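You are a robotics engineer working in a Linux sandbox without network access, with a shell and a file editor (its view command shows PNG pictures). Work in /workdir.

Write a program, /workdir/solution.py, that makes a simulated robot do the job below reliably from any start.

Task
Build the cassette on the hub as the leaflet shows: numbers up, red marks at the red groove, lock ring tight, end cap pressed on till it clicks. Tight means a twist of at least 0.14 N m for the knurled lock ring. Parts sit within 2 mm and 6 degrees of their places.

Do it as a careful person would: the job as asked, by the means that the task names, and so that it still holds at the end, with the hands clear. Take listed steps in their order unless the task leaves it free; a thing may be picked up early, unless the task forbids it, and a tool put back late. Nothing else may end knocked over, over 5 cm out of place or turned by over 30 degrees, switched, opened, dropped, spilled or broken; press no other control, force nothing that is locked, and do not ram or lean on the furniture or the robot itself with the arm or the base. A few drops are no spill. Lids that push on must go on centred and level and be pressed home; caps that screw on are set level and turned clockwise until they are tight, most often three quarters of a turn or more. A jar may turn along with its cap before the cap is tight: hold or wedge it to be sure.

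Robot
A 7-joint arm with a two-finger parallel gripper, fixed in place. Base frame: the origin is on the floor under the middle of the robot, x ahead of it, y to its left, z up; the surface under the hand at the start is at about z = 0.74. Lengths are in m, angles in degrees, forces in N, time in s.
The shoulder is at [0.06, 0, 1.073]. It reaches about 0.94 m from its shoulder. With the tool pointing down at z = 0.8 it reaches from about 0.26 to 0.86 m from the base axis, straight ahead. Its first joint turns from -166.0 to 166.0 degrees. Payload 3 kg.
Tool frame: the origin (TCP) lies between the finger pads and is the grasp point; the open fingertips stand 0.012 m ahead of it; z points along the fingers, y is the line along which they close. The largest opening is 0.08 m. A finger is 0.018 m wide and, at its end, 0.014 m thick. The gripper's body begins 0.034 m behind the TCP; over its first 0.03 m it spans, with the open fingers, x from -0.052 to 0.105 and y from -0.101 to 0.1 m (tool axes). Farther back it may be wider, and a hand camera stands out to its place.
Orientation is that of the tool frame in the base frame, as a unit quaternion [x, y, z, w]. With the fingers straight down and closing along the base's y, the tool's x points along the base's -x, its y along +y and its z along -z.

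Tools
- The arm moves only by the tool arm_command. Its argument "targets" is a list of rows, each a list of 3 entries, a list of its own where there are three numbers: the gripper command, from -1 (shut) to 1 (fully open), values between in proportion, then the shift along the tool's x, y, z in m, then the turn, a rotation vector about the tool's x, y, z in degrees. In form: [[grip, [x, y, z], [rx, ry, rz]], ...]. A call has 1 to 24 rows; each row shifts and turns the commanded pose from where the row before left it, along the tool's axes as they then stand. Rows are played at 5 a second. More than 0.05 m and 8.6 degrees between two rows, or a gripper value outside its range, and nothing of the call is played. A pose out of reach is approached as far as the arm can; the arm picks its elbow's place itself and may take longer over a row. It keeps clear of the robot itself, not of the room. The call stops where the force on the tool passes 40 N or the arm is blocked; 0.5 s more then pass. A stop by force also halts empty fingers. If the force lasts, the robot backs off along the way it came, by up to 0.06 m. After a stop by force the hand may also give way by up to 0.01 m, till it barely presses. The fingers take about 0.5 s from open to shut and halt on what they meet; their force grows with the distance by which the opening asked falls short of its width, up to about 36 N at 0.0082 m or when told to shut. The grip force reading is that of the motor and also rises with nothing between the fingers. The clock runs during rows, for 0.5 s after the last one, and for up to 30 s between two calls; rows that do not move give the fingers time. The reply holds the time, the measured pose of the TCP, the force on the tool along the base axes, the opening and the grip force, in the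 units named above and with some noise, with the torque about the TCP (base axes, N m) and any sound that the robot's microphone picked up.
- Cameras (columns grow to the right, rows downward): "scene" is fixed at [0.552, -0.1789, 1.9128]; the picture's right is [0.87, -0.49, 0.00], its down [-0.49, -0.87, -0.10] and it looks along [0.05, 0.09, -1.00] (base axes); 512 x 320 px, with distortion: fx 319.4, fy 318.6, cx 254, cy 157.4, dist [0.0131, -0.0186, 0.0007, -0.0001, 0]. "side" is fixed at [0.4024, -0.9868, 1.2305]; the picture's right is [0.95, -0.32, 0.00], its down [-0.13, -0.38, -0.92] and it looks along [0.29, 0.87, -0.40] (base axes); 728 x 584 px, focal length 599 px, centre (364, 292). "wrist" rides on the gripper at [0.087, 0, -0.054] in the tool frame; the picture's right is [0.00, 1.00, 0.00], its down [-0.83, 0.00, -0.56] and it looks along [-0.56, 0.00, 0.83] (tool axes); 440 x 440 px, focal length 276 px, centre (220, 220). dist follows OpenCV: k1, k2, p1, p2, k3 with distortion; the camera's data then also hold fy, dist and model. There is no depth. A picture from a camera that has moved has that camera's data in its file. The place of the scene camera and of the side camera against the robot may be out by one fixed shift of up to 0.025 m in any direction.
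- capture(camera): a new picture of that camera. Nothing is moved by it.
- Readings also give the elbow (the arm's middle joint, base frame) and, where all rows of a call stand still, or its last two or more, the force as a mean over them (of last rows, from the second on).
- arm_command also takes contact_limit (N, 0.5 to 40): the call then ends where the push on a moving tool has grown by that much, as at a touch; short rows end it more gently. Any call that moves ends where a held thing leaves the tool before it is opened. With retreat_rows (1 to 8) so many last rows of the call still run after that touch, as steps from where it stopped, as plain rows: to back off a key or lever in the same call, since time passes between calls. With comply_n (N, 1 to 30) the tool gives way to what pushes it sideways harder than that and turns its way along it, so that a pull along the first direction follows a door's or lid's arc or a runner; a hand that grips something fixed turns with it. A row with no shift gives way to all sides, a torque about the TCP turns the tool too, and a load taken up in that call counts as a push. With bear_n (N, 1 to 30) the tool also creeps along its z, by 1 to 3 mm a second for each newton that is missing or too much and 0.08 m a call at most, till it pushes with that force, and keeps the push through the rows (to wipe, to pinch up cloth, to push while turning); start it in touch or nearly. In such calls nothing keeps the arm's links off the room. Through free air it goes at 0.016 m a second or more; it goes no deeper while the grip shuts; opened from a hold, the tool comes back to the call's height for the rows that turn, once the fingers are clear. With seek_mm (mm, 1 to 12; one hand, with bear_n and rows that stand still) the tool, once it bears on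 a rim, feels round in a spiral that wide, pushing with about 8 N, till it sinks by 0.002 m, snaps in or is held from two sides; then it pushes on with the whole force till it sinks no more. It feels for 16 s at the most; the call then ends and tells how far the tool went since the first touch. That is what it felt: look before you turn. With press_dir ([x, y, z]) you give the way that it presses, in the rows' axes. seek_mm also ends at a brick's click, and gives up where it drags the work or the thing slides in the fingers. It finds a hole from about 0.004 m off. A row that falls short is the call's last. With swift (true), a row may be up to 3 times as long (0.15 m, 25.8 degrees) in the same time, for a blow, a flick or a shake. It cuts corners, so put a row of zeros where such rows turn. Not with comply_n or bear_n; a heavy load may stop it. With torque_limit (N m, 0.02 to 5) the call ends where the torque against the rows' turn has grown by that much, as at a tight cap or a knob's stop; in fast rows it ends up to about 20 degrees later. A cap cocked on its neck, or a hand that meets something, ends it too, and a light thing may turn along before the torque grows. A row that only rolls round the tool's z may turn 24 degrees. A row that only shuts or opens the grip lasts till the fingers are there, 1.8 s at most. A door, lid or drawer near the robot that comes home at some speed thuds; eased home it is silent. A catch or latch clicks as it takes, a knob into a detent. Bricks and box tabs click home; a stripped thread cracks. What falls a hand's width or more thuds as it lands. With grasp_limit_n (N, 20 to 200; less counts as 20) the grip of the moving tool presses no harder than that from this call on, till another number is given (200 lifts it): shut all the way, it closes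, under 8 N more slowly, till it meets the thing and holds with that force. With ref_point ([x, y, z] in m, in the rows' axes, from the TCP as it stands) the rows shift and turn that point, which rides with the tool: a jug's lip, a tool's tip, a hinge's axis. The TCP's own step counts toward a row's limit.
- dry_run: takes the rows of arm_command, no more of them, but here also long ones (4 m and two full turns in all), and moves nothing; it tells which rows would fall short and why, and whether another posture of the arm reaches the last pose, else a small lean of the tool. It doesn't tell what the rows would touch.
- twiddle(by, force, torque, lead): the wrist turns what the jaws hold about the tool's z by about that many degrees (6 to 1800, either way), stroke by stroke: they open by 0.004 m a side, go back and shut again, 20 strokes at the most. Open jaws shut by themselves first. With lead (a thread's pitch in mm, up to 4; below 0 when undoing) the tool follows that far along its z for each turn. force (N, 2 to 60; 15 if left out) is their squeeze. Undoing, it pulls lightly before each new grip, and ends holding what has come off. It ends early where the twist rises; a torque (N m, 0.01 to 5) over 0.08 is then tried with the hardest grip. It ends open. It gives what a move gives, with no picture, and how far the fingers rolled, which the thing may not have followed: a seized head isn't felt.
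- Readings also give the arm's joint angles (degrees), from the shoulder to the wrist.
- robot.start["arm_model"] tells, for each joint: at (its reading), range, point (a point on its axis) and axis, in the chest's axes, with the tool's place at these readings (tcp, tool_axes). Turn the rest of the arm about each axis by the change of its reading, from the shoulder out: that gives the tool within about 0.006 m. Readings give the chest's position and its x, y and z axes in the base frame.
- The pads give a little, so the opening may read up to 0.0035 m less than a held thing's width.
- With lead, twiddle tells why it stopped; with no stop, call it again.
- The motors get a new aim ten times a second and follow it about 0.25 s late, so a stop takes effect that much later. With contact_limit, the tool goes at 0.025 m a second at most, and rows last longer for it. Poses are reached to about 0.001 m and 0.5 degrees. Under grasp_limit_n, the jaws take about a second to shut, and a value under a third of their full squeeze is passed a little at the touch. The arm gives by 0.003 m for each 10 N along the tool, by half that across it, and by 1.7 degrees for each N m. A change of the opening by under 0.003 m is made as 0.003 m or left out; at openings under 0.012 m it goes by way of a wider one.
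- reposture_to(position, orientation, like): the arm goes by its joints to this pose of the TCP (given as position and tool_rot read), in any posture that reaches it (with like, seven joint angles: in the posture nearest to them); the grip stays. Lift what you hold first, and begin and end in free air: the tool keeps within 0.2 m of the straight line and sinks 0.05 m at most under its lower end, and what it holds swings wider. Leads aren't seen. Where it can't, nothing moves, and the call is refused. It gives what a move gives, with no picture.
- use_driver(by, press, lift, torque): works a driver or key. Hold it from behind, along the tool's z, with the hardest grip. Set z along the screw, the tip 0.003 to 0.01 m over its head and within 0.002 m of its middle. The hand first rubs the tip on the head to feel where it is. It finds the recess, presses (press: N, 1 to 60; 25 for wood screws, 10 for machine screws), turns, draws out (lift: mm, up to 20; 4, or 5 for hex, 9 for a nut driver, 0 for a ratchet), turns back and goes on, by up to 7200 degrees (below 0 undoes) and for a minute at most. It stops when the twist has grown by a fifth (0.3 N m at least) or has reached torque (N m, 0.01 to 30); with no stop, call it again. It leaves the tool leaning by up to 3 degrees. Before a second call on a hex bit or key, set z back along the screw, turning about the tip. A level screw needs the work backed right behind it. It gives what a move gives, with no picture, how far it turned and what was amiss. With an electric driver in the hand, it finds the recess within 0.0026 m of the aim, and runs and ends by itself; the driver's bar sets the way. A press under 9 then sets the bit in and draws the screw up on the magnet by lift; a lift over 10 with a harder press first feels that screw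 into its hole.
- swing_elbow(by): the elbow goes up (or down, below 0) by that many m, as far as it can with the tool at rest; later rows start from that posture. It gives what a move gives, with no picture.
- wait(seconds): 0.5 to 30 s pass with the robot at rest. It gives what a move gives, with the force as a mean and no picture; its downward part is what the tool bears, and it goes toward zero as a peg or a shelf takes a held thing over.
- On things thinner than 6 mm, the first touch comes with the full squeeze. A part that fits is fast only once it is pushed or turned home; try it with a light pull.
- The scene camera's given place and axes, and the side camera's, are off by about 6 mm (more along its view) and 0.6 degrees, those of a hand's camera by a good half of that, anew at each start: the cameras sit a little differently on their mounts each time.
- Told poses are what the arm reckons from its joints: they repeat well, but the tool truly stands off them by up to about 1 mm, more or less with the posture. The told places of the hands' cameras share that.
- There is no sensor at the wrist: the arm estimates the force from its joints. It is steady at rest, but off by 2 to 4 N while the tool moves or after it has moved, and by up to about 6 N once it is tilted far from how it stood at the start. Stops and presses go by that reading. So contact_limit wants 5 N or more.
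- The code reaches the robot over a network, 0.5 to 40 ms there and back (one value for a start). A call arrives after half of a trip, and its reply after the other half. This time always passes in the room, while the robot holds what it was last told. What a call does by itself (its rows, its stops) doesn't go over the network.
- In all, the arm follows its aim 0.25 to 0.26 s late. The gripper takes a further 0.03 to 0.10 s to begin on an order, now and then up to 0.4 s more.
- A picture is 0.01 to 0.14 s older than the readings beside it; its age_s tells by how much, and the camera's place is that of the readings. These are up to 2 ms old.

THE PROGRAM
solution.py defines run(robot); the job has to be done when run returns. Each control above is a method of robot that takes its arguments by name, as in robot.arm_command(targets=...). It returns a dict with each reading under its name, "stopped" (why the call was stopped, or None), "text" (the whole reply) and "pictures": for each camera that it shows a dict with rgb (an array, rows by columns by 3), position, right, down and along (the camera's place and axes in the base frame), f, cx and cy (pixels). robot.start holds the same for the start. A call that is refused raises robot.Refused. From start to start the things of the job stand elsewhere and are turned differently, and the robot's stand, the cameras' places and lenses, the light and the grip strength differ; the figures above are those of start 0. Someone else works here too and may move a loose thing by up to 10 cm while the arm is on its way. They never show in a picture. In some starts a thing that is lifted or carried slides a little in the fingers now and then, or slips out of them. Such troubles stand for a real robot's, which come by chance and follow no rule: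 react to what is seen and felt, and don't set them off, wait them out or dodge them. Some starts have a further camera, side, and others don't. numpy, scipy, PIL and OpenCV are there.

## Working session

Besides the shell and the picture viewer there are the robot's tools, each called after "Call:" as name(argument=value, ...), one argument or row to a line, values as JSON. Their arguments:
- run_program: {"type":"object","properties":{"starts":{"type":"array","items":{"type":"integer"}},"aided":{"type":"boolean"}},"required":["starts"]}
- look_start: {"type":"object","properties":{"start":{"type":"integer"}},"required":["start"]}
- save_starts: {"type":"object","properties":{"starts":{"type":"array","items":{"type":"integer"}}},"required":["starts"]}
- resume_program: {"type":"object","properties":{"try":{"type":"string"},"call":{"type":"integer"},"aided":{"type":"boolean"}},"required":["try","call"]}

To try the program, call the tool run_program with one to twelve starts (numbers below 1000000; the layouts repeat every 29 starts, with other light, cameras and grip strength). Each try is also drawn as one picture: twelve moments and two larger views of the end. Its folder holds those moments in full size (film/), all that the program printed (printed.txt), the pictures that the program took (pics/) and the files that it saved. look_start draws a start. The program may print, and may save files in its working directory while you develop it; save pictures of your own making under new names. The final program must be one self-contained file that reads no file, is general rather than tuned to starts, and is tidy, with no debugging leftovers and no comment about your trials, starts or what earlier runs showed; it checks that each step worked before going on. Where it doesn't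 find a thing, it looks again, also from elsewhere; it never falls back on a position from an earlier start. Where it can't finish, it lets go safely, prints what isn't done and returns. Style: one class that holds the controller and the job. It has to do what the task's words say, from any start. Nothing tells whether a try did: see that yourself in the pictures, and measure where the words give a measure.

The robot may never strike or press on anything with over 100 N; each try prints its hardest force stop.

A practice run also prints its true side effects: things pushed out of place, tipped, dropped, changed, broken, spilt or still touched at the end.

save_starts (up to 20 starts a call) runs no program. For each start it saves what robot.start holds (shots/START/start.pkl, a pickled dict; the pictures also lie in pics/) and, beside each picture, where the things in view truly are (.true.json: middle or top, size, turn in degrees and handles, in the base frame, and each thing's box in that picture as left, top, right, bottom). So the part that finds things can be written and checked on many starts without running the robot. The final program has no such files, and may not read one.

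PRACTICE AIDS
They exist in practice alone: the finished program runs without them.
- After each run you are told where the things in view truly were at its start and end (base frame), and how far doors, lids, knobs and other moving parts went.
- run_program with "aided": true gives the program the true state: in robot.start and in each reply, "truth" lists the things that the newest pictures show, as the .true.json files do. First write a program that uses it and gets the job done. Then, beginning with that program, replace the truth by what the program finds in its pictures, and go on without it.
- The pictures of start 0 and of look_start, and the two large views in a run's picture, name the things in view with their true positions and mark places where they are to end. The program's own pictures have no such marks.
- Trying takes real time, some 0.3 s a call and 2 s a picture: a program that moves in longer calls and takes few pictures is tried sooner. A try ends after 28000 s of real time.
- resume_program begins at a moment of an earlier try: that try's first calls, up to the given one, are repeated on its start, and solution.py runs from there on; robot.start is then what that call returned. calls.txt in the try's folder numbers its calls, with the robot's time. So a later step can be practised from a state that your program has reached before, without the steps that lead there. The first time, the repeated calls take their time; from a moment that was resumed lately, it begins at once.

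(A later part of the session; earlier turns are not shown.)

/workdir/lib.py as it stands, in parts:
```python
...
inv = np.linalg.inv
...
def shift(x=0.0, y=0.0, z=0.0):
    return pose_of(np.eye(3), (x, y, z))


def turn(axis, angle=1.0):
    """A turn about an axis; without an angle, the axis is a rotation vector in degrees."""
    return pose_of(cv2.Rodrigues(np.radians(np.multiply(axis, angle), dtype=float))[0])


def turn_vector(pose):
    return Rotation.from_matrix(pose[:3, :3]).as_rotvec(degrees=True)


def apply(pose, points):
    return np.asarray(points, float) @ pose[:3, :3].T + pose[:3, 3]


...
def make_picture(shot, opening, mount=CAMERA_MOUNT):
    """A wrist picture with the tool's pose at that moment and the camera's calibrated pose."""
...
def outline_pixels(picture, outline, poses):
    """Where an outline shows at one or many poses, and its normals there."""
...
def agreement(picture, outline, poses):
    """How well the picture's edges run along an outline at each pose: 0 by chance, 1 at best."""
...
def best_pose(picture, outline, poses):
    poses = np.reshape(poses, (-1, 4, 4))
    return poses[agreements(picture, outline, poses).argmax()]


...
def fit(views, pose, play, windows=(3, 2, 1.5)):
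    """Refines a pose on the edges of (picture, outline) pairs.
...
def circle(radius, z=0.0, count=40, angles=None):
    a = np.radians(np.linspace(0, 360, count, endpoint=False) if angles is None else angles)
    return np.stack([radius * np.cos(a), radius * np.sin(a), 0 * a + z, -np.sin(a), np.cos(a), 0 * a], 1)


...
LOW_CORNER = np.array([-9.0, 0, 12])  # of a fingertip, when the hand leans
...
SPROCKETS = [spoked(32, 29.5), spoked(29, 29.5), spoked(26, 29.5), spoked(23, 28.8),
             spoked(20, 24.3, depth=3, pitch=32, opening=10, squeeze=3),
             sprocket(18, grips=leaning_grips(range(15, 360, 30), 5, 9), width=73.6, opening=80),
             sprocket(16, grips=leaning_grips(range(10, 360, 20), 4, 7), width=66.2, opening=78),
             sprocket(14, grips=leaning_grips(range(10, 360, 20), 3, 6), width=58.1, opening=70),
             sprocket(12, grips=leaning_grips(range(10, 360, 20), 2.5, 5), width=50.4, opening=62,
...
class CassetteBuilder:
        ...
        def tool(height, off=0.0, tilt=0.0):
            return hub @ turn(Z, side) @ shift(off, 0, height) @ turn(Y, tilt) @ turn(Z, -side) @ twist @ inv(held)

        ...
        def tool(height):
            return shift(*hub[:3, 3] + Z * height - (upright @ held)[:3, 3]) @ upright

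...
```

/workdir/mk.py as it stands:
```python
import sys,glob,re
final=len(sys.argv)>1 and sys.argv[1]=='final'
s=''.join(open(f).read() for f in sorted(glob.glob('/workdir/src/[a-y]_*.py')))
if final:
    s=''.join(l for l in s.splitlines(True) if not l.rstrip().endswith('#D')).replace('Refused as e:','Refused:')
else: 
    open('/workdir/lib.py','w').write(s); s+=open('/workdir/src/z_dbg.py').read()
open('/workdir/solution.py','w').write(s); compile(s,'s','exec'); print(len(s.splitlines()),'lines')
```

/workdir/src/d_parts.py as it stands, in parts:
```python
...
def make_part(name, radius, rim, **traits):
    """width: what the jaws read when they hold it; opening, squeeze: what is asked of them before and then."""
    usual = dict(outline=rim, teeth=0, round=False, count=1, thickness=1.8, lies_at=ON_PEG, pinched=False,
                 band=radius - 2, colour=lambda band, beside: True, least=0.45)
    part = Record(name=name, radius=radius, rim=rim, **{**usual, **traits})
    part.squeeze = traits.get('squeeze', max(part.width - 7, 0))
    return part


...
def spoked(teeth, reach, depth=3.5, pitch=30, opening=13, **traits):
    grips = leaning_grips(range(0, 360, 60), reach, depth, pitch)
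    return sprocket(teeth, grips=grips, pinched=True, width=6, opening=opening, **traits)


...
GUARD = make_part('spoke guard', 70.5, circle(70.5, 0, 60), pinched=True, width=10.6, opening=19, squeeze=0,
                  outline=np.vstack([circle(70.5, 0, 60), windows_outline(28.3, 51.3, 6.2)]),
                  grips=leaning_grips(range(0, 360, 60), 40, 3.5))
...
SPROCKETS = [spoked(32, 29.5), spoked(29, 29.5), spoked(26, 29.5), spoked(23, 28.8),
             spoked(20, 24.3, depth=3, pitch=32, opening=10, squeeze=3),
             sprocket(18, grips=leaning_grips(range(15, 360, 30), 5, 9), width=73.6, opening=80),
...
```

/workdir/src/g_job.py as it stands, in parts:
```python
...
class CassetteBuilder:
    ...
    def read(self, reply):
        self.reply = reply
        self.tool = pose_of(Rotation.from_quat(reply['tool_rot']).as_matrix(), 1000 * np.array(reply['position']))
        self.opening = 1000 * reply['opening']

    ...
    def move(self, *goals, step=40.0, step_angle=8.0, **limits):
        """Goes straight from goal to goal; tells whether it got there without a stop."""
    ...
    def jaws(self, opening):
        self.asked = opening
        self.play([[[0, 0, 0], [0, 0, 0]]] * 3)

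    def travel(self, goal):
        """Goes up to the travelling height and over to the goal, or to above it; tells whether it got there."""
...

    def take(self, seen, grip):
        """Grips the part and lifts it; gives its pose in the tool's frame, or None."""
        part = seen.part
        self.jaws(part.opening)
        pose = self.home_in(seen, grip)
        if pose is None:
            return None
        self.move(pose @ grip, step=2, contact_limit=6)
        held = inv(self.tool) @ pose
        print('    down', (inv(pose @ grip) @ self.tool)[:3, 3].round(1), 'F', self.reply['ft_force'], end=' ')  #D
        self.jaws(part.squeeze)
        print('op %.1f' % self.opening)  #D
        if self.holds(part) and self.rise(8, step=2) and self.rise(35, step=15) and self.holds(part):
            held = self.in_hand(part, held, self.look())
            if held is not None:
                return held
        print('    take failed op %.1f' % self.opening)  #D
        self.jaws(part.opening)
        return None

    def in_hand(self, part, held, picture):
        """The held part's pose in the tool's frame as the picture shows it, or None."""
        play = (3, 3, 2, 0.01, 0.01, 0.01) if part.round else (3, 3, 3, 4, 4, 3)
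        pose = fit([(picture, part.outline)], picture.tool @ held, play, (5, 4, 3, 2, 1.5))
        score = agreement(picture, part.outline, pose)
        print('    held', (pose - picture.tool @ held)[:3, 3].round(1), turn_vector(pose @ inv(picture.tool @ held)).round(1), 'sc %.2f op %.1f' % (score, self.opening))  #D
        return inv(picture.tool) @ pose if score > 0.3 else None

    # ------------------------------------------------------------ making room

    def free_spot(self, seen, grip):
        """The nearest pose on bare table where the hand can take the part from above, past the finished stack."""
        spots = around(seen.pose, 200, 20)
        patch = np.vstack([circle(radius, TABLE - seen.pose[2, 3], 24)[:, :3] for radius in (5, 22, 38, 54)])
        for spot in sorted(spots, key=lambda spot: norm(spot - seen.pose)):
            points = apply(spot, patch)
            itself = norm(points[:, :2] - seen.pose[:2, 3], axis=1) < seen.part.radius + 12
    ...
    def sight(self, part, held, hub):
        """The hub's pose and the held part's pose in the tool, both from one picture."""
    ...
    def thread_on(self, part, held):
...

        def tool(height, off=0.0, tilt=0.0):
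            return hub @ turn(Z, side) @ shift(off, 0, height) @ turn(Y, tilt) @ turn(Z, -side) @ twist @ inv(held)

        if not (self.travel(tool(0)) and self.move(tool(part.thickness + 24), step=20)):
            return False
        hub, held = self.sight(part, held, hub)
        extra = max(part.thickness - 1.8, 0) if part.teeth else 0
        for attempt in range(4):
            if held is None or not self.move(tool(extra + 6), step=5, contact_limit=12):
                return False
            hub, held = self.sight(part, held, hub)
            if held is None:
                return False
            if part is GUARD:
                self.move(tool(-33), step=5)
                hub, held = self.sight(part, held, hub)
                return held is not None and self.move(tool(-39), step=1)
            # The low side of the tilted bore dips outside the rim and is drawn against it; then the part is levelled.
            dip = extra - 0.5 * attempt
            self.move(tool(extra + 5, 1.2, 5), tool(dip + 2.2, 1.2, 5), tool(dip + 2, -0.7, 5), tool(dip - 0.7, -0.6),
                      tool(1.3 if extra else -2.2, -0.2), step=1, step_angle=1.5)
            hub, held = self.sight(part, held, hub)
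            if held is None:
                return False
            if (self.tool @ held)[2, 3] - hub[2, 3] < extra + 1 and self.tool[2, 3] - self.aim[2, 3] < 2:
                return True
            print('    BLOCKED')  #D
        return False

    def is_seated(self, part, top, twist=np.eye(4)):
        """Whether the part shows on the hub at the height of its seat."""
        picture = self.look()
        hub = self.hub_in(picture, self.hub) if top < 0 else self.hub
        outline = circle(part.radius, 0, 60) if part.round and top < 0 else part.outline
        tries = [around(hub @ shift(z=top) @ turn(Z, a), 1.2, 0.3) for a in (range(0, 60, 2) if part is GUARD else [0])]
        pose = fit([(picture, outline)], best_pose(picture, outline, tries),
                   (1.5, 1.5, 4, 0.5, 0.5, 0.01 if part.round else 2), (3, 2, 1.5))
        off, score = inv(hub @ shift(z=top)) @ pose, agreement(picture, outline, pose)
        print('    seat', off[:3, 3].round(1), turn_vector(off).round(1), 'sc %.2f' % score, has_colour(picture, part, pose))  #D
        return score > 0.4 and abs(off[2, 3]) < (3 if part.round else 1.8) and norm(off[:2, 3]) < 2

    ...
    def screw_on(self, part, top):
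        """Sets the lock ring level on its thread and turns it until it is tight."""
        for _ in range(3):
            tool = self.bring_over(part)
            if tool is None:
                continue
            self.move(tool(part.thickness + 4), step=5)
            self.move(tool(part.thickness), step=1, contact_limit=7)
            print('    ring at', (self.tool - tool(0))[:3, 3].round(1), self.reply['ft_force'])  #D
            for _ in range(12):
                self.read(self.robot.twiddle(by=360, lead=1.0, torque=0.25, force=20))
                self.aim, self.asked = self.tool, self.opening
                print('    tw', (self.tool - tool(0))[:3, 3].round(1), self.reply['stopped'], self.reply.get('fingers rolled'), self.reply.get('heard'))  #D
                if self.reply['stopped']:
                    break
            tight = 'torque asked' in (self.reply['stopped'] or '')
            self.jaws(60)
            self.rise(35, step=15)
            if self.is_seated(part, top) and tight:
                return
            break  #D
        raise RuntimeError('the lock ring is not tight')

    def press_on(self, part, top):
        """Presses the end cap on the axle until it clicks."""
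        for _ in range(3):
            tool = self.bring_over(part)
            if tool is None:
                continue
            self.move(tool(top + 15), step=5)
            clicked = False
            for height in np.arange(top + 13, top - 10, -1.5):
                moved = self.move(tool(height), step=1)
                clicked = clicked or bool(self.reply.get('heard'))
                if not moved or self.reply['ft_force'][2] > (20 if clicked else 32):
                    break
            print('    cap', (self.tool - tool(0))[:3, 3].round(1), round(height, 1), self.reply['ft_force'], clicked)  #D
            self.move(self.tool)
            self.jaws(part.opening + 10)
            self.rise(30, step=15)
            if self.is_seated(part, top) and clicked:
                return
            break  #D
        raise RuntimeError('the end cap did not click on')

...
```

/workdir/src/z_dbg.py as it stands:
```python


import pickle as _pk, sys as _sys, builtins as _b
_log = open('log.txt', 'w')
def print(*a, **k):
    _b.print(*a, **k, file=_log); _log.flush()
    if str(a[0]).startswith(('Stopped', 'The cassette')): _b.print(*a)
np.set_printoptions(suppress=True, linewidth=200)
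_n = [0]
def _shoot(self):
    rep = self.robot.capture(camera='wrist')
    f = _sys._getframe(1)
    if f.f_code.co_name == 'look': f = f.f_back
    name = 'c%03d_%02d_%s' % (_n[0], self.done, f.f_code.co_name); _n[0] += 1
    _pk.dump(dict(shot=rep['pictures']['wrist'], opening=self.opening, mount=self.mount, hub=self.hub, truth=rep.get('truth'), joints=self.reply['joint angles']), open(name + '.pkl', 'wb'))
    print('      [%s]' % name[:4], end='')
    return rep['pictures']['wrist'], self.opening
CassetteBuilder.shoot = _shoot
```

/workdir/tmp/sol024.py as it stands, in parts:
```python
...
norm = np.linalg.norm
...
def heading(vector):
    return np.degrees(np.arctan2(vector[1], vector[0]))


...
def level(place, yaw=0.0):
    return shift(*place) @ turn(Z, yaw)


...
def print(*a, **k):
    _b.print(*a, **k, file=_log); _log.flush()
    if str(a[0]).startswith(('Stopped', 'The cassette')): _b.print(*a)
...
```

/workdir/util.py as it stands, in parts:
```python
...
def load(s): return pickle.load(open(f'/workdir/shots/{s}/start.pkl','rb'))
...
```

View /workdir/tmp/v.png

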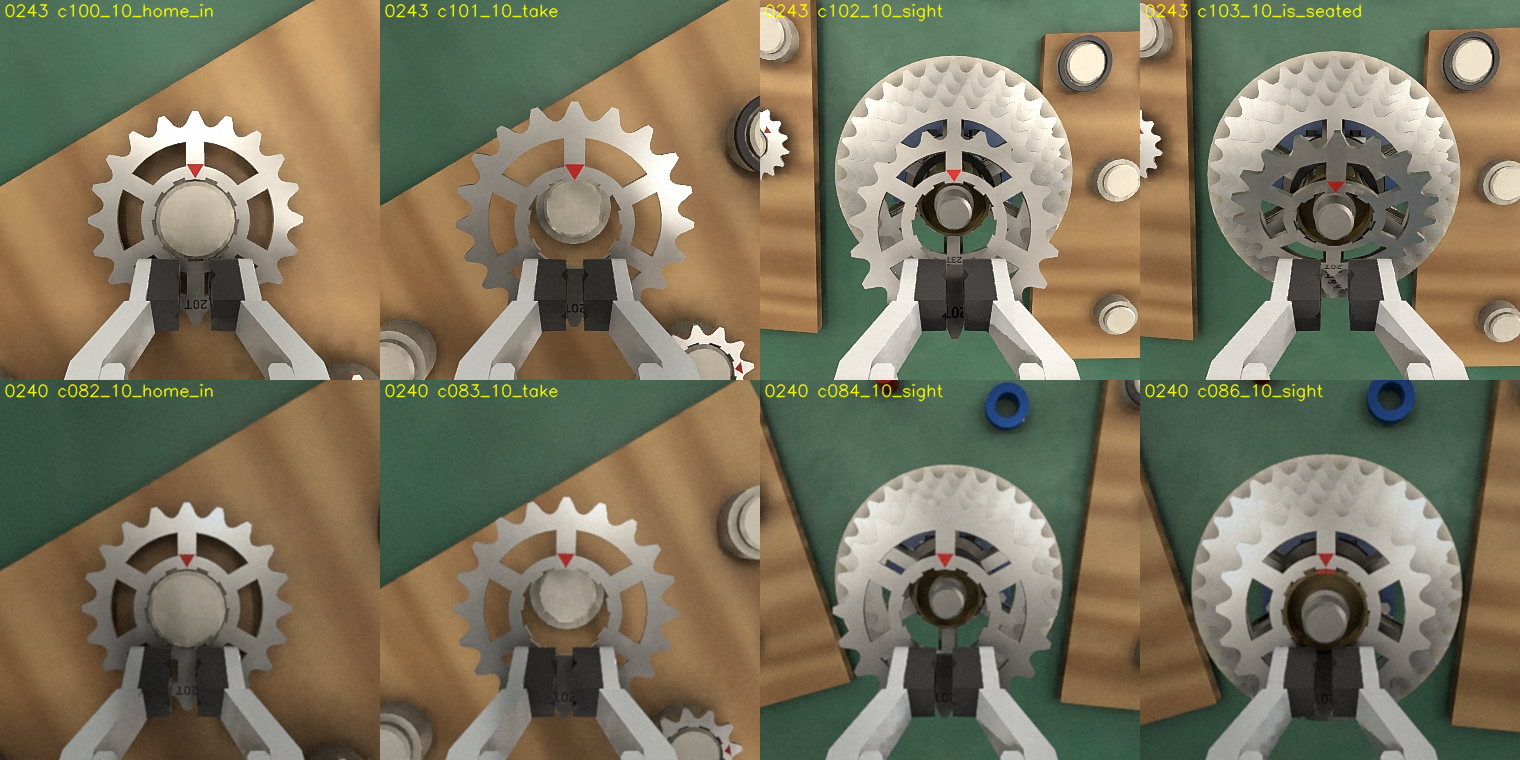

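```bash
cd /workdir && cat > dbg.py <<'E'
from util import *
from lib import *
np.set_printoptions(precision=2,suppress=True,linewidth=200)
def pic(run,i):
    f=glob.glob(f'/workdir/runs/{run}/c{int(i):03d}_*.pkl')[0]; d=pickle.load(open(f,'rb'))
    p=make_picture(d['shot'],d['opening'],d['mount']); p.d=d; return p
def draw(p,outline,pose,im=None,k=2,col=(0,255,0)):
    im=cv2.resize(p.d['shot']['rgb'],None,fx=k,fy=k,interpolation=cv2.INTER_CUBIC) if im is None else im
    for u in outline_pixels(p,outline,pose)[1]: cv2.circle(im,tuple((((u+.5)*k-.5)*16).round().astype(int)),16,col,-1,cv2.LINE_AA,4)
    return im
E
cat > t.py <<'E'
from dbg import *
part=SPROCKETS[4]; g=part.grips[0]
for run,ids,k in (('024_start3',(101,102),3),('024_start0',(83,84,85,86),3)):
  for i in ids:
    p=pic(run,i); held=inv(part.grips[k]); C=shift(*LOW_CORNER)
    T=[p.tool@C@shift(x,y,z)@turn(Y,a)@inv(C)@held for x in np.arange(-3,3.1,.75) for y in (-.5,0,.5) for z in np.arange(-3,3.1,1.5) for a in np.arange(-30,30,1.5)]
    x=fit([(p,part.outline)],best_pose(p,part.outline,T),(2,2,2,3,3,3)); r=inv(x@turn(Z,60*k))@p.tool
    print(run,i,'corner',apply(r,LOW_CORNER),'tool pitch',turn_vector(turn(Y,-180)@r),agreement(p,part.outline,x).round(2))
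E
python3 t.py; grep -n "20" runs/018_start0/printed.txt | head -5; cat runs/018_start0/printed.txt | cut -c1-150 | head -40
```

```text
024_start3 101 corner [24.6   0.06 -0.18] tool pitch [ 0.29 21.21  0.1 ] 0.83
024_start3 102 corner [24.93  0.07 -0.28] tool pitch [ 0.14 52.93  0.05] 0.8
024_start0 83 corner [24.35  0.04 -0.68] tool pitch [ 0.91 28.78 -0.52] 0.81
024_start0 84 corner [24.4   0.07 -1.1 ] tool pitch [ 0.65 28.92 -0.21] 0.5
024_start0 85 corner [24.34  0.1  -0.86] tool pitch [ 0.35 30.06 -0.43] 0.49
024_start0 86 corner [24.22  0.08 -0.7 ] tool pitch [ 0.8  34.97 -0.42] 0.74
30 25
   d2 corner [ 2.374e+01 -2.000e-02 -1.000e+00] part [-0.4  0.4 -0.3] [-0.   0.2] F 1.7 op 0.0099
   d3.5 corner [23.68 -0.05 -1.22] part [-0.5  0.3 -0.3] [-0.2  0.3] F 5.1 op 0.0097
30 26
   d2 corner [23.99 -0.12 -1.15] part [-0.6  0.3 -0. ] [-0.   0.2] F 2.3 op 0.0097
   d3.5 corner [23.96 -0.1  -1.29] part [-0.6  0.2  0.2] [-0.6  0.5] F 5.3 op 0.0097
30 27
   d2 corner [24.78  0.2  -0.47] part [-0.3  0.  -0.8] [2.2 1.3] F 0.4 op 0.0095
   d3.5 corner [24.81  0.24 -0.67] part [-0.3 -0.2 -1.4] [0.7 2.1] F 1.2 op 0.0095
30 28
   d2 corner [25.34  0.3  -0.33] part [-0.6 -0.2 -1.2] [2.6 2. ] F 2.4 op 0.0095
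   d3.5 corner [25.31  0.27 -0.23] part [-0.7 -0.3 -1.8] [1.1 3.5] F 3.0 op 0.0095
36 25
   d2 corner [23.3  -0.55 -1.26] part [-0.2 -0.   1.8] [-0.4  0.7] F 3.4 op 0.0099
   d3.5 corner [23.64 -0.54 -1.59] part [ 0.  -0.   2.6] [-1.7  2.4] F 5.3 op 0.0097
36 26
   d2 corner [24.03 -0.33 -0.98] part [-0.8 -0.1 -0.1] [-0.   0.2] F 2.6 op 0.0097
   d3.5 corner [24.14 -0.62 -1.37] part [-0.8 -0.2  0.3] [-0.6  1.6] F 4.3 op 0.0097
36 27
   d2 corner [25.16 -0.57  0.26] part [ 0.2  0.3 -1.5] [-3.3 -1.9] F 0.4 op 0.0097
   d3.5 corner [25.05 -0.52 -0.16] part [ 0.2  0.3 -1.8] [-3.1 -0.4] F 1.3 op 0.0097
```

```bash
cd /workdir && cat > ed.py <<'E'
def sub(f,a,b,n=1):
    p='/workdir/src/'+f; s=open(p).read(); assert s.count(a)>=1,(f,a[:60]); assert n!=1 or s.count(a)==1,('many',a[:60]); open(p,'w').write(s.replace(a,b))
def between(f,a,b,new):
    p='/workdir/src/'+f; s=open(p).read(); i=s.index(a); j=s.index(b,i+1) if b else len(s); open(p,'w').write(s[:i]+new+s[j:])
E
python3 - <<'E'
from ed import *
sub('d_parts.py',"spoked(20, 24.3, depth=3, pitch=32, opening=10, squeeze=3)","spoked(20, 23.4, depth=2.8, pitch=32, opening=10, squeeze=3, slack=0.5)")
sub('d_parts.py',"least=0.45)","least=0.45, slack=1.5)")
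sub('g_job.py',"""        self.move(pose @ grip, step=2, contact_limit=6)
        held = inv(self.tool) @ pose
        print('    down', (inv(pose @ grip) @ self.tool)[:3, 3].round(1), 'F', self.reply['ft_force'], end=' ')  #D
""","""        self.land(pose @ grip, part.slack)
        held = inv(self.tool) @ pose
""")
sub('g_job.py',"    def take(self, seen, grip):",'''    def land(self, goal, slack):
        """Lowers the open fingers to the goal, again and with a corrected aim until they stand within the slack."""
        aim, over = goal, self.aim[2, 3] - goal[2, 3]
        for attempt in range(7):
            self.move(aim, step=2, contact_limit=8)
            off = apply(self.tool, LOW_CORNER) - apply(goal, LOW_CORNER)
            print('    down', apply(turn(Z, -heading(-goal[:3, 0])), off).round(1), 'F', self.reply['ft_force'])  #D
            if norm(off[:2]) < slack * (1 + attempt / 8) or attempt == 6:
                return
            aim = shift(*-0.6 * off[:2]) @ aim
            self.move(shift(z=over - 2) @ aim, step=4)

    def take(self, seen, grip):''')
sub('g_job.py',"print('op %.1f' % self.opening)  #D","print('    op %.1f' % self.opening)  #D")
between('g_job.py',"    def in_hand(","    # ------------------------------------------------------------ making room",'''    def in_hand(self, part, held, picture):
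        """The held part's pose in the tool's frame as the picture shows it, wherever it has slid; or None."""
        play = (3, 3, 2, 0.01, 0.01, 0.01) if part.round else (3, 3, 3, 4, 4, 3)
        pivot = shift(*LOW_CORNER)
        slides = [picture.tool @ pivot @ shift(x, 0, z) @ turn(Y, swing) @ inv(pivot) @ held for x in range(-6, 7)
                  for z in range(-6, 9, 2) for swing in (range(0, 1) if part.round else range(-36, 37, 2))]
        poses = [fit([(picture, part.outline)], picture.tool @ held, play, (5, 4, 3, 2, 1.5)),
                 fit([(picture, part.outline)], best_pose(picture, part.outline, slides), play)]
        scores = agreement(picture, part.outline, poses)
        pose = poses[int(scores[1] > scores[0] + 0.04)]
        print('    held', (pose - picture.tool @ held)[:3, 3].round(1), turn_vector(pose @ inv(picture.tool @ held)).round(1), 'sc', scores.round(2), 'op %.1f' % self.opening)  #D
        return inv(picture.tool) @ pose if scores.max() > 0.3 else None

''')
between('g_job.py',"        def tool(height, off=0.0, tilt=0.0):","    def is_seated",'''        def tool(height, off=0.0, tilt=0.0):
            entry = turn(Z, side) @ shift(off, 0, height) @ turn(Y, tilt) @ turn(Z, -side)
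            return shift(*bias) @ hub @ entry @ twist @ inv(held)

        bias = np.zeros(2)
        if not (self.travel(tool(0)) and self.move(tool(part.thickness + 24), step=20)):
            return False
        hub, held = self.sight(part, held, hub)
        extra = max(part.thickness - 1.8, 0) if part.teeth else 0
        for attempt in range(6):
            if held is None or not self.move(tool(extra + 6), step=5, contact_limit=12):
                return False
            hub, held = self.sight(part, held, hub)
            if held is None:
                return False
            if part is GUARD:
                self.move(tool(-33), step=5)
                hub, held = self.sight(part, held, hub)
                return held is not None and self.move(tool(-39), step=1)
            # The low side of the tilted bore dips outside the rim and is drawn against it; then the part is levelled.
            dip = extra - 0.4 - 0.3 * min(attempt, 2)
            self.move(tool(extra + 5, 1.2, 5.5), tool(dip + 2.2, 1.2, 5.5), tool(dip + 2, -0.9, 5.5),
                      tool(dip - 0.5, -0.7), tool(1.0 if extra else -2.2, -0.2), step=1, step_angle=1.5)
            hub, held = self.sight(part, held, hub)
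            if held is None:
                return False
            off = (self.tool @ held - hub)[:3, 3]
            if off[2] < extra + 0.7 and self.tool[2, 3] - self.aim[2, 3] < 1.8:
                return True
            print('    BLOCKED', apply(turn(Z, -side) @ inv(level((0, 0, 0), heading(hub[:3, 0]))), off).round(1))  #D
            bias = np.clip(bias - 0.6 * off[:2], -1, 1)
        return False

''')
between('g_job.py',"            for _ in range(12):\n                self.read(self.robot.twiddle","            self.jaws(60)",'''            self.jaws(part.opening)
            tight = 0
            for turns in range(14):
                self.move(tool(max(top + 0.5, part.thickness - 1 - turns)), step=2)
                self.read(self.robot.twiddle(by=360, lead=1.0, torque=0.25, force=20))
                self.aim, self.asked = self.tool, self.opening
                print('    tw', (self.tool - tool(0))[:3, 3].round(1), self.reply['stopped'], self.reply.get('fingers rolled'), self.reply.get('heard'))  #D
                tight = tight + 1 if 'torque asked' in (self.reply['stopped'] or '') else 0
                if tight == 2:
                    break
''')
sub('g_job.py',"if self.is_seated(part, top) and tight:","if self.is_seated(part, top) and tight == 2:")
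sub('g_job.py',"""                clicked = clicked or bool(self.reply.get('heard'))
                if not moved or self.reply['ft_force'][2] > (20 if clicked else 32):
                    break
""","""                if clicked or not moved or self.reply['ft_force'][2] > 32:
                    break
                clicked = 'snap' in str(self.reply.get('heard'))
""")
E
python3 mk.py
```

```text
1061 lines
```

Call:
run_program(
  starts=[1,2,3,4,5,6],
)

```text
start 1: the program ran to its end; ended at 874 s after 543 calls; force stops 0; side effects: none; picture: runs/025_start1/film.png
truly, at the start (base frame, m): spoke guard middle [0.752, 0.366, 0.765], turned -89.0 degrees; gold shim middle [0.654, 0.283, 0.765], turned -89.0 degrees; thirty-two tooth sprocket middle [0.749, -0.206, 0.765], turned -128.0 degrees; black spacer middle [0.522, 0.141, 0.765], turned -89.0 degrees; twenty-nine tooth sprocket middle [0.765, 0.201, 0.765], turned -39.0 degrees; black spacer middle [0.52, 0.216, 0.765], turned -89.0 degrees; twenty-six tooth sprocket middle [0.756, -0.362, 0.765], turned -73.0 degrees; black spacer middle [0.527, -0.131, 0.765], turned -93.0 degrees; twenty-three tooth sprocket middle [0.621, 0.183, 0.765], turned -114.0 degrees; black spacer middle [0.524, -0.206, 0.765], turned -93.0 degrees; twenty tooth sprocket middle [0.625, -0.38, 0.765], turned -33.0 degrees; black spacer middle [0.52, -0.281, 0.765], turned -93.0 degrees; eighteen tooth sprocket middle [0.606, 0.393, 0.765], turned -59.0 degrees; black spacer middle [0.516, -0.356, 0.765], turned -93.0 degrees; sixteen tooth sprocket middle [0.616, -0.154, 0.765], turned -148.0 degrees; black spacer middle [0.517, 0.361, 0.765], turned -89.0 degrees
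truly, at the end (base frame, m): spoke guard middle [0.6, 0.0, 0.85], turned 0.0 degrees; gold shim middle [0.6, -0.001, 0.853], turned -88.0 degrees; thirty-two tooth sprocket middle [0.6, 0.0, 0.855], turned -90.0 degrees; black spacer middle [0.6, 0.0, 0.882], turned -179.0 degrees; twenty-nine tooth sprocket middle [0.6, 0.0, 0.859], turned -90.0 degrees; black spacer middle [0.6, -0.001, 0.87], turned -88.0 degrees; twenty-six tooth sprocket middle [0.6, 0.0, 0.863], turned -90.0 degrees; black spacer middle [0.6, 0.0, 0.874], turned -2.0 degrees; twenty-three tooth sprocket middle [0.6, 0.0, 0.868], turned -90.0 degrees; black spacer middle [0.6, -0.001, 0.878], turned -92.0 degrees; twenty tooth sprocket middle [0.6, 0.0, 0.872], turned -90.0 degrees; black spacer middle [0.6, -0.001, 0.861], turned -93.0 degrees; eighteen tooth sprocket middle [0.6, 0.0, 0.876], turned -90.0 degrees; black spacer middle [0.6, -0.001, 0.857], turned -93.0 degrees; sixteen tooth sprocket middle [0.599, 0.0, 0.88], turned -90.0 degrees; black spacer middle [0.6, -0.001, 0.865], turned -89.0 degrees
The cassette is built: lock ring tight, end cap clicked on.

start 2: the program ran to its end; ended at 879 s after 555 calls; force stops 0; side effects: none; picture: runs/025_start2/film.png
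truly, at the start (base frame, m): spoke guard middle [0.684, 0.351, 0.765], turned -85.0 degrees; gold shim middle [0.592, 0.261, 0.765], turned -85.0 degrees; thirty-two tooth sprocket middle [0.655, -0.178, 0.765], turned -114.0 degrees; black spacer middle [0.471, 0.109, 0.765], turned -85.0 degrees; twenty-nine tooth sprocket middle [0.71, 0.187, 0.765], turned -35.0 degrees; black spacer middle [0.464, 0.183, 0.765], turned -85.0 degrees; twenty-six tooth sprocket middle [0.699, -0.327, 0.765], turned -59.0 degrees; black spacer middle [0.422, -0.157, 0.765], turned -79.0 degrees; twenty-three tooth sprocket middle [0.567, 0.159, 0.765], turned -110.0 degrees; black spacer middle [0.436, -0.231, 0.765], turned -79.0 degrees; twenty tooth sprocket middle [0.576, -0.376, 0.765], turned -19.0 degrees; black spacer middle [0.45, -0.304, 0.765], turned -79.0 degrees; eighteen tooth sprocket middle [0.537, 0.367, 0.765], turned -55.0 degrees; black spacer middle [0.464, -0.378, 0.765], turned -79.0 degrees; sixteen tooth sprocket middle [0.513, -0.158, 0.765], turned -134.0 degrees; black spacer middle [0.451, 0.328, 0.765], turned -85.0 degrees
truly, at the end (base frame, m): spoke guard middle [0.6, 0.0, 0.85], turned -1.0 degrees; gold shim middle [0.6, -0.001, 0.853], turned -86.0 degrees; thirty-two tooth sprocket middle [0.6, 0.0, 0.855], turned -90.0 degrees; black spacer middle [0.6, 0.0, 0.882], turned -176.0 degrees; twenty-nine tooth sprocket middle [0.6, 0.0, 0.859], turned -90.0 degrees; black spacer middle [0.6, -0.001, 0.865], turned -85.0 degrees; twenty-six tooth sprocket middle [0.6, 0.0, 0.863], turned -90.0 degrees; black spacer middle [0.6, -0.001, 0.87], turned -79.0 degrees; twenty-three tooth sprocket middle [0.6, 0.0, 0.868], turned -90.0 degrees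; black spacer middle [0.6, -0.001, 0.874], turned -79.0 degrees; twenty tooth sprocket middle [0.6, 0.0, 0.872], turned -90.0 degrees; black spacer middle [0.6, -0.001, 0.857], turned -81.0 degrees; eighteen tooth sprocket middle [0.6, 0.0, 0.876], turned -90.0 degrees; black spacer middle [0.6, -0.001, 0.861], turned -79.0 degrees; sixteen tooth sprocket middle [0.599, 0.0, 0.88], turned -90.0 degrees; black spacer middle [0.6, -0.001, 0.878], turned -85.0 degrees
The cassette is built: lock ring tight, end cap clicked on.

start 3: the program ran to its end; ended at 911 s after 576 calls; force stops 0; side effects: none; picture: runs/025_start3/film.png
truly, at the start (base frame, m): spoke guard middle [0.749, 0.134, 0.765], turned -89.0 degrees; gold shim middle [0.651, 0.051, 0.765], turned -89.0 degrees; thirty-two tooth sprocket middle [0.714, -0.437, 0.765], turned -130.0 degrees; black spacer middle [0.519, -0.092, 0.765], turned -89.0 degrees; twenty-nine tooth sprocket middle [0.763, -0.03, 0.765], turned -39.0 degrees; black spacer middle [0.517, -0.017, 0.765], turned -89.0 degrees; twenty-six tooth sprocket middle [0.716, -0.593, 0.765], turned -75.0 degrees; black spacer middle [0.496, -0.353, 0.765], turned -95.0 degrees; twenty-three tooth sprocket middle [0.618, -0.049, 0.765], turned -114.0 degrees; black spacer middle [0.489, -0.428, 0.765], turned -95.0 degrees; twenty tooth sprocket middle [0.584, -0.606, 0.765], turned -35.0 degrees; black spacer middle [0.483, -0.503, 0.765], turned -95.0 degrees; eighteen tooth sprocket middle [0.603, 0.161, 0.765], turned -59.0 degrees; black spacer middle [0.476, -0.577, 0.765], turned -95.0 degrees; sixteen tooth sprocket middle [0.583, -0.379, 0.765], turned -150.0 degrees; black spacer middle [0.514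, 0.128, 0.765], turned -89.0 degrees
truly, at the end (base frame, m): spoke guard middle [0.6, -0.2, 0.85], turned -179.0 degrees; gold shim middle [0.6, -0.201, 0.853], turned -118.0 degrees; thirty-two tooth sprocket middle [0.6, -0.2, 0.855], turned -90.0 degrees; black spacer middle [0.599, -0.2, 0.882], turned -178.0 degrees; twenty-nine tooth sprocket middle [0.6, -0.2, 0.859], turned -90.0 degrees; black spacer middle [0.6, -0.201, 0.87], turned -118.0 degrees; twenty-six tooth sprocket middle [0.6, -0.2, 0.863], turned -90.0 degrees; black spacer middle [0.6, -0.201, 0.861], turned -64.0 degrees; twenty-three tooth sprocket middle [0.6, -0.2, 0.868], turned -90.0 degrees; black spacer middle [0.6, -0.201, 0.857], turned -116.0 degrees; twenty tooth sprocket middle [0.6, -0.2, 0.872], turned -90.0 degrees; black spacer middle [0.6, -0.201, 0.865], turned -63.0 degrees; eighteen tooth sprocket middle [0.6, -0.2, 0.876], turned -90.0 degrees; black spacer middle [0.601, -0.2, 0.878], turned 4.0 degrees; sixteen tooth sprocket middle [0.599, -0.2, 0.88], turned -90.0 degrees; black spacer middle [0.599, -0.201, 0.874], turned -118.0 degrees
The cassette is built: lock ring tight, end cap clicked on.

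start 4: the program ran to its end; ended at 853 s after 544 calls; force stops 0; side effects: none; picture: runs/025_start4/film.png
truly, at the start (base frame, m): spoke guard middle [0.649, 0.217, 0.765], turned -72.0 degrees; gold shim middle [0.578, 0.11, 0.765], turned -72.0 degrees; thirty-two tooth sprocket middle [0.735, -0.369, 0.765], turned -115.0 degrees; black spacer middle [0.492, -0.064, 0.765], turned -72.0 degrees; twenty-nine tooth sprocket middle [0.708, 0.063, 0.765], turned -22.0 degrees; black spacer middle [0.469, 0.007, 0.765], turned -72.0 degrees; twenty-six tooth sprocket middle [0.776, -0.519, 0.765], turned -60.0 degrees; black spacer middle [0.502, -0.345, 0.765], turned -80.0 degrees; twenty-three tooth sprocket middle [0.575, 0.005, 0.765], turned -97.0 degrees; black spacer middle [0.515, -0.419, 0.765], turned -80.0 degrees; twenty tooth sprocket middle [0.653, -0.567, 0.765], turned -20.0 degrees; black spacer middle [0.528, -0.493, 0.765], turned -80.0 degrees; eighteen tooth sprocket middle [0.501, 0.202, 0.765], turned -42.0 degrees; black spacer middle [0.541, -0.567, 0.765], turned -80.0 degrees; sixteen tooth sprocket middle [0.593, -0.348, 0.765], turned -135.0 degrees; black spacer middle [0.425, 0.145, 0.765], turned -72.0 degrees
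truly, at the end (base frame, m): spoke guard middle [0.6, -0.15, 0.85], turned -120.0 degrees; gold shim middle [0.6, -0.151, 0.853], turned -100.0 degrees; thirty-two tooth sprocket middle [0.6, -0.15, 0.855], turned -90.0 degrees; black spacer middle [0.599, -0.15, 0.878], turned 173.0 degrees; twenty-nine tooth sprocket middle [0.6, -0.15, 0.859], turned -90.0 degrees; black spacer middle [0.6, -0.151, 0.87], turned -132.0 degrees; twenty-six tooth sprocket middle [0.6, -0.15, 0.863], turned -90.0 degrees; black spacer middle [0.601, -0.15, 0.857], turned -19.0 degrees; twenty-three tooth sprocket middle [0.6, -0.15, 0.868], turned -90.0 degrees; black spacer middle [0.6, -0.151, 0.865], turned -109.0 degrees; twenty tooth sprocket middle [0.6, -0.15, 0.872], turned -90.0 degrees; black spacer middle [0.6, -0.151, 0.874], turned -110.0 degrees; eighteen tooth sprocket middle [0.6, -0.15, 0.876], turned -90.0 degrees; black spacer middle [0.6, -0.151, 0.882], turned -140.0 degrees; sixteen tooth sprocket middle [0.599, -0.15, 0.88], turned -90.0 degrees; black spacer middle [0.599, -0.151, 0.861], turned -101.0 degrees
The cassette is built: lock ring tight, end cap clicked on.

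start 5: the program ran to its end; ended at 844 s after 543 calls; force stops 0; side effects: none; picture: runs/025_start5/film.png
truly, at the start (base frame, m): spoke guard middle [0.764, 0.124, 0.765], turned -96.0 degrees; gold shim middle [0.656, 0.054, 0.765], turned -96.0 degrees; thirty-two tooth sprocket middle [0.678, -0.39, 0.765], turned -108.0 degrees; black spacer middle [0.507, -0.072, 0.765], turned -96.0 degrees; twenty-nine tooth sprocket middle [0.757, -0.041, 0.765], turned -46.0 degrees; black spacer middle [0.515, 0.003, 0.765], turned -96.0 degrees; twenty-six tooth sprocket middle [0.737, -0.534, 0.765], turned -53.0 degrees; black spacer middle [0.444, -0.394, 0.765], turned -73.0 degrees; twenty-three tooth sprocket middle [0.611, -0.042, 0.765], turned -121.0 degrees; black spacer middle [0.466, -0.465, 0.765], turned -73.0 degrees; twenty tooth sprocket middle [0.62, -0.596, 0.765], turned -13.0 degrees; black spacer middle [0.487, -0.537, 0.765], turned -73.0 degrees; eighteen tooth sprocket middle [0.623, 0.168, 0.765], turned -66.0 degrees; black spacer middle [0.509, -0.609, 0.765], turned -73.0 degrees; sixteen tooth sprocket middle [0.535, -0.385, 0.765], turned -128.0 degrees; black spacer middle [0.53, 0.147, 0.765], turned -96.0 degrees
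truly, at the end (base frame, m): spoke guard middle [0.6, -0.2, 0.85], turned -180.0 degrees; gold shim middle [0.6, -0.201, 0.853], turned -123.0 degrees; thirty-two tooth sprocket middle [0.6, -0.2, 0.855], turned -90.0 degrees; black spacer middle [0.599, -0.2, 0.878], turned -179.0 degrees; twenty-nine tooth sprocket middle [0.6, -0.2, 0.859], turned -90.0 degrees; black spacer middle [0.6, -0.201, 0.865], turned -121.0 degrees; twenty-six tooth sprocket middle [0.6, -0.2, 0.863], turned -90.0 degrees; black spacer middle [0.6, -0.201, 0.87], turned -42.0 degrees; twenty-three tooth sprocket middle [0.6, -0.2, 0.868], turned -90.0 degrees; black spacer middle [0.6, -0.2, 0.861], turned -38.0 degrees; twenty tooth sprocket middle [0.6, -0.2, 0.872], turned -90.0 degrees; black spacer middle [0.6, -0.2, 0.874], turned -103.0 degrees; eighteen tooth sprocket middle [0.6, -0.2, 0.876], turned -90.0 degrees; black spacer middle [0.6, -0.2, 0.882], turned 50.0 degrees; sixteen tooth sprocket middle [0.599, -0.2, 0.88], turned -90.0 degrees; black spacer middle [0.599, -0.201, 0.857], turned -125.0 degrees
The cassette is built: lock ring tight, end cap clicked on.

start 6: the program ran to its end; ended at 508 s after 388 calls; force stops 0; side effects: none; picture: runs/025_start6/film.png
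truly, at the start (base frame, m): spoke guard middle [0.712, 0.176, 0.765], turned -91.0 degrees; gold shim middle [0.611, 0.097, 0.765], turned -91.0 degrees; thirty-two tooth sprocket middle [0.719, -0.425, 0.765], turned -136.0 degrees; black spacer middle [0.473, -0.04, 0.765], turned -91.0 degrees; twenty-nine tooth sprocket middle [0.719, 0.011, 0.765], turned -41.0 degrees; black spacer middle [0.474, 0.035, 0.765], turned -91.0 degrees; twenty-six tooth sprocket middle [0.705, -0.58, 0.765], turned -81.0 degrees; black spacer middle [0.51, -0.32, 0.765], turned -101.0 degrees; twenty-three tooth sprocket middle [0.574, -0.001, 0.765], turned -116.0 degrees; black spacer middle [0.496, -0.394, 0.765], turned -101.0 degrees; twenty tooth sprocket middle [0.573, -0.581, 0.765], turned -41.0 degrees; black spacer middle [0.482, -0.468, 0.765], turned -101.0 degrees; eighteen tooth sprocket middle [0.568, 0.209, 0.765], turned -61.0 degrees; black spacer middle [0.468, -0.541, 0.765], turned -101.0 degrees; sixteen tooth sprocket middle [0.595, -0.355, 0.765], turned -156.0 degrees; black spacer middle [0.477, 0.18, 0.765], turned -91.0 degrees
truly, at the end (base frame, m): spoke guard middle [0.6, -0.2, 0.85], turned -180.0 degrees; gold shim middle [0.6, -0.201, 0.853], turned -120.0 degrees; thirty-two tooth sprocket middle [0.6, -0.2, 0.855], turned -90.0 degrees; black spacer middle [0.473, -0.04, 0.765], turned -91.0 degrees; twenty-nine tooth sprocket middle [0.6, -0.2, 0.859], turned -90.0 degrees; black spacer middle [0.6, -0.201, 0.87], turned -120.0 degrees; twenty-six tooth sprocket middle [0.6, -0.2, 0.863], turned -89.0 degrees; black spacer middle [0.6, -0.2, 0.861], turned -40.0 degrees; twenty-three tooth sprocket middle [0.6, -0.2, 0.868], turned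 -90.0 degrees; black spacer middle [0.601, -0.201, 0.857], turned -40.0 degrees; twenty tooth sprocket middle [0.6, -0.2, 0.872], turned -90.0 degrees; black spacer middle [0.601, -0.201, 0.874], turned -70.0 degrees; eighteen tooth sprocket middle [0.599, -0.199, 0.89], turned -90.0 degrees; black spacer middle [0.468, -0.541, 0.765], turned -101.0 degrees; sixteen tooth sprocket middle [0.595, -0.355, 0.765], turned -156.0 degrees; black spacer middle [0.6, -0.201, 0.865], turned -116.0 degrees
Stopped: the 18T sprocket did not go on. Not done: 18T sprocket, spacer, 16T sprocket, spacer, 14T sprocket, 12T sprocket, lock ring, end cap
```

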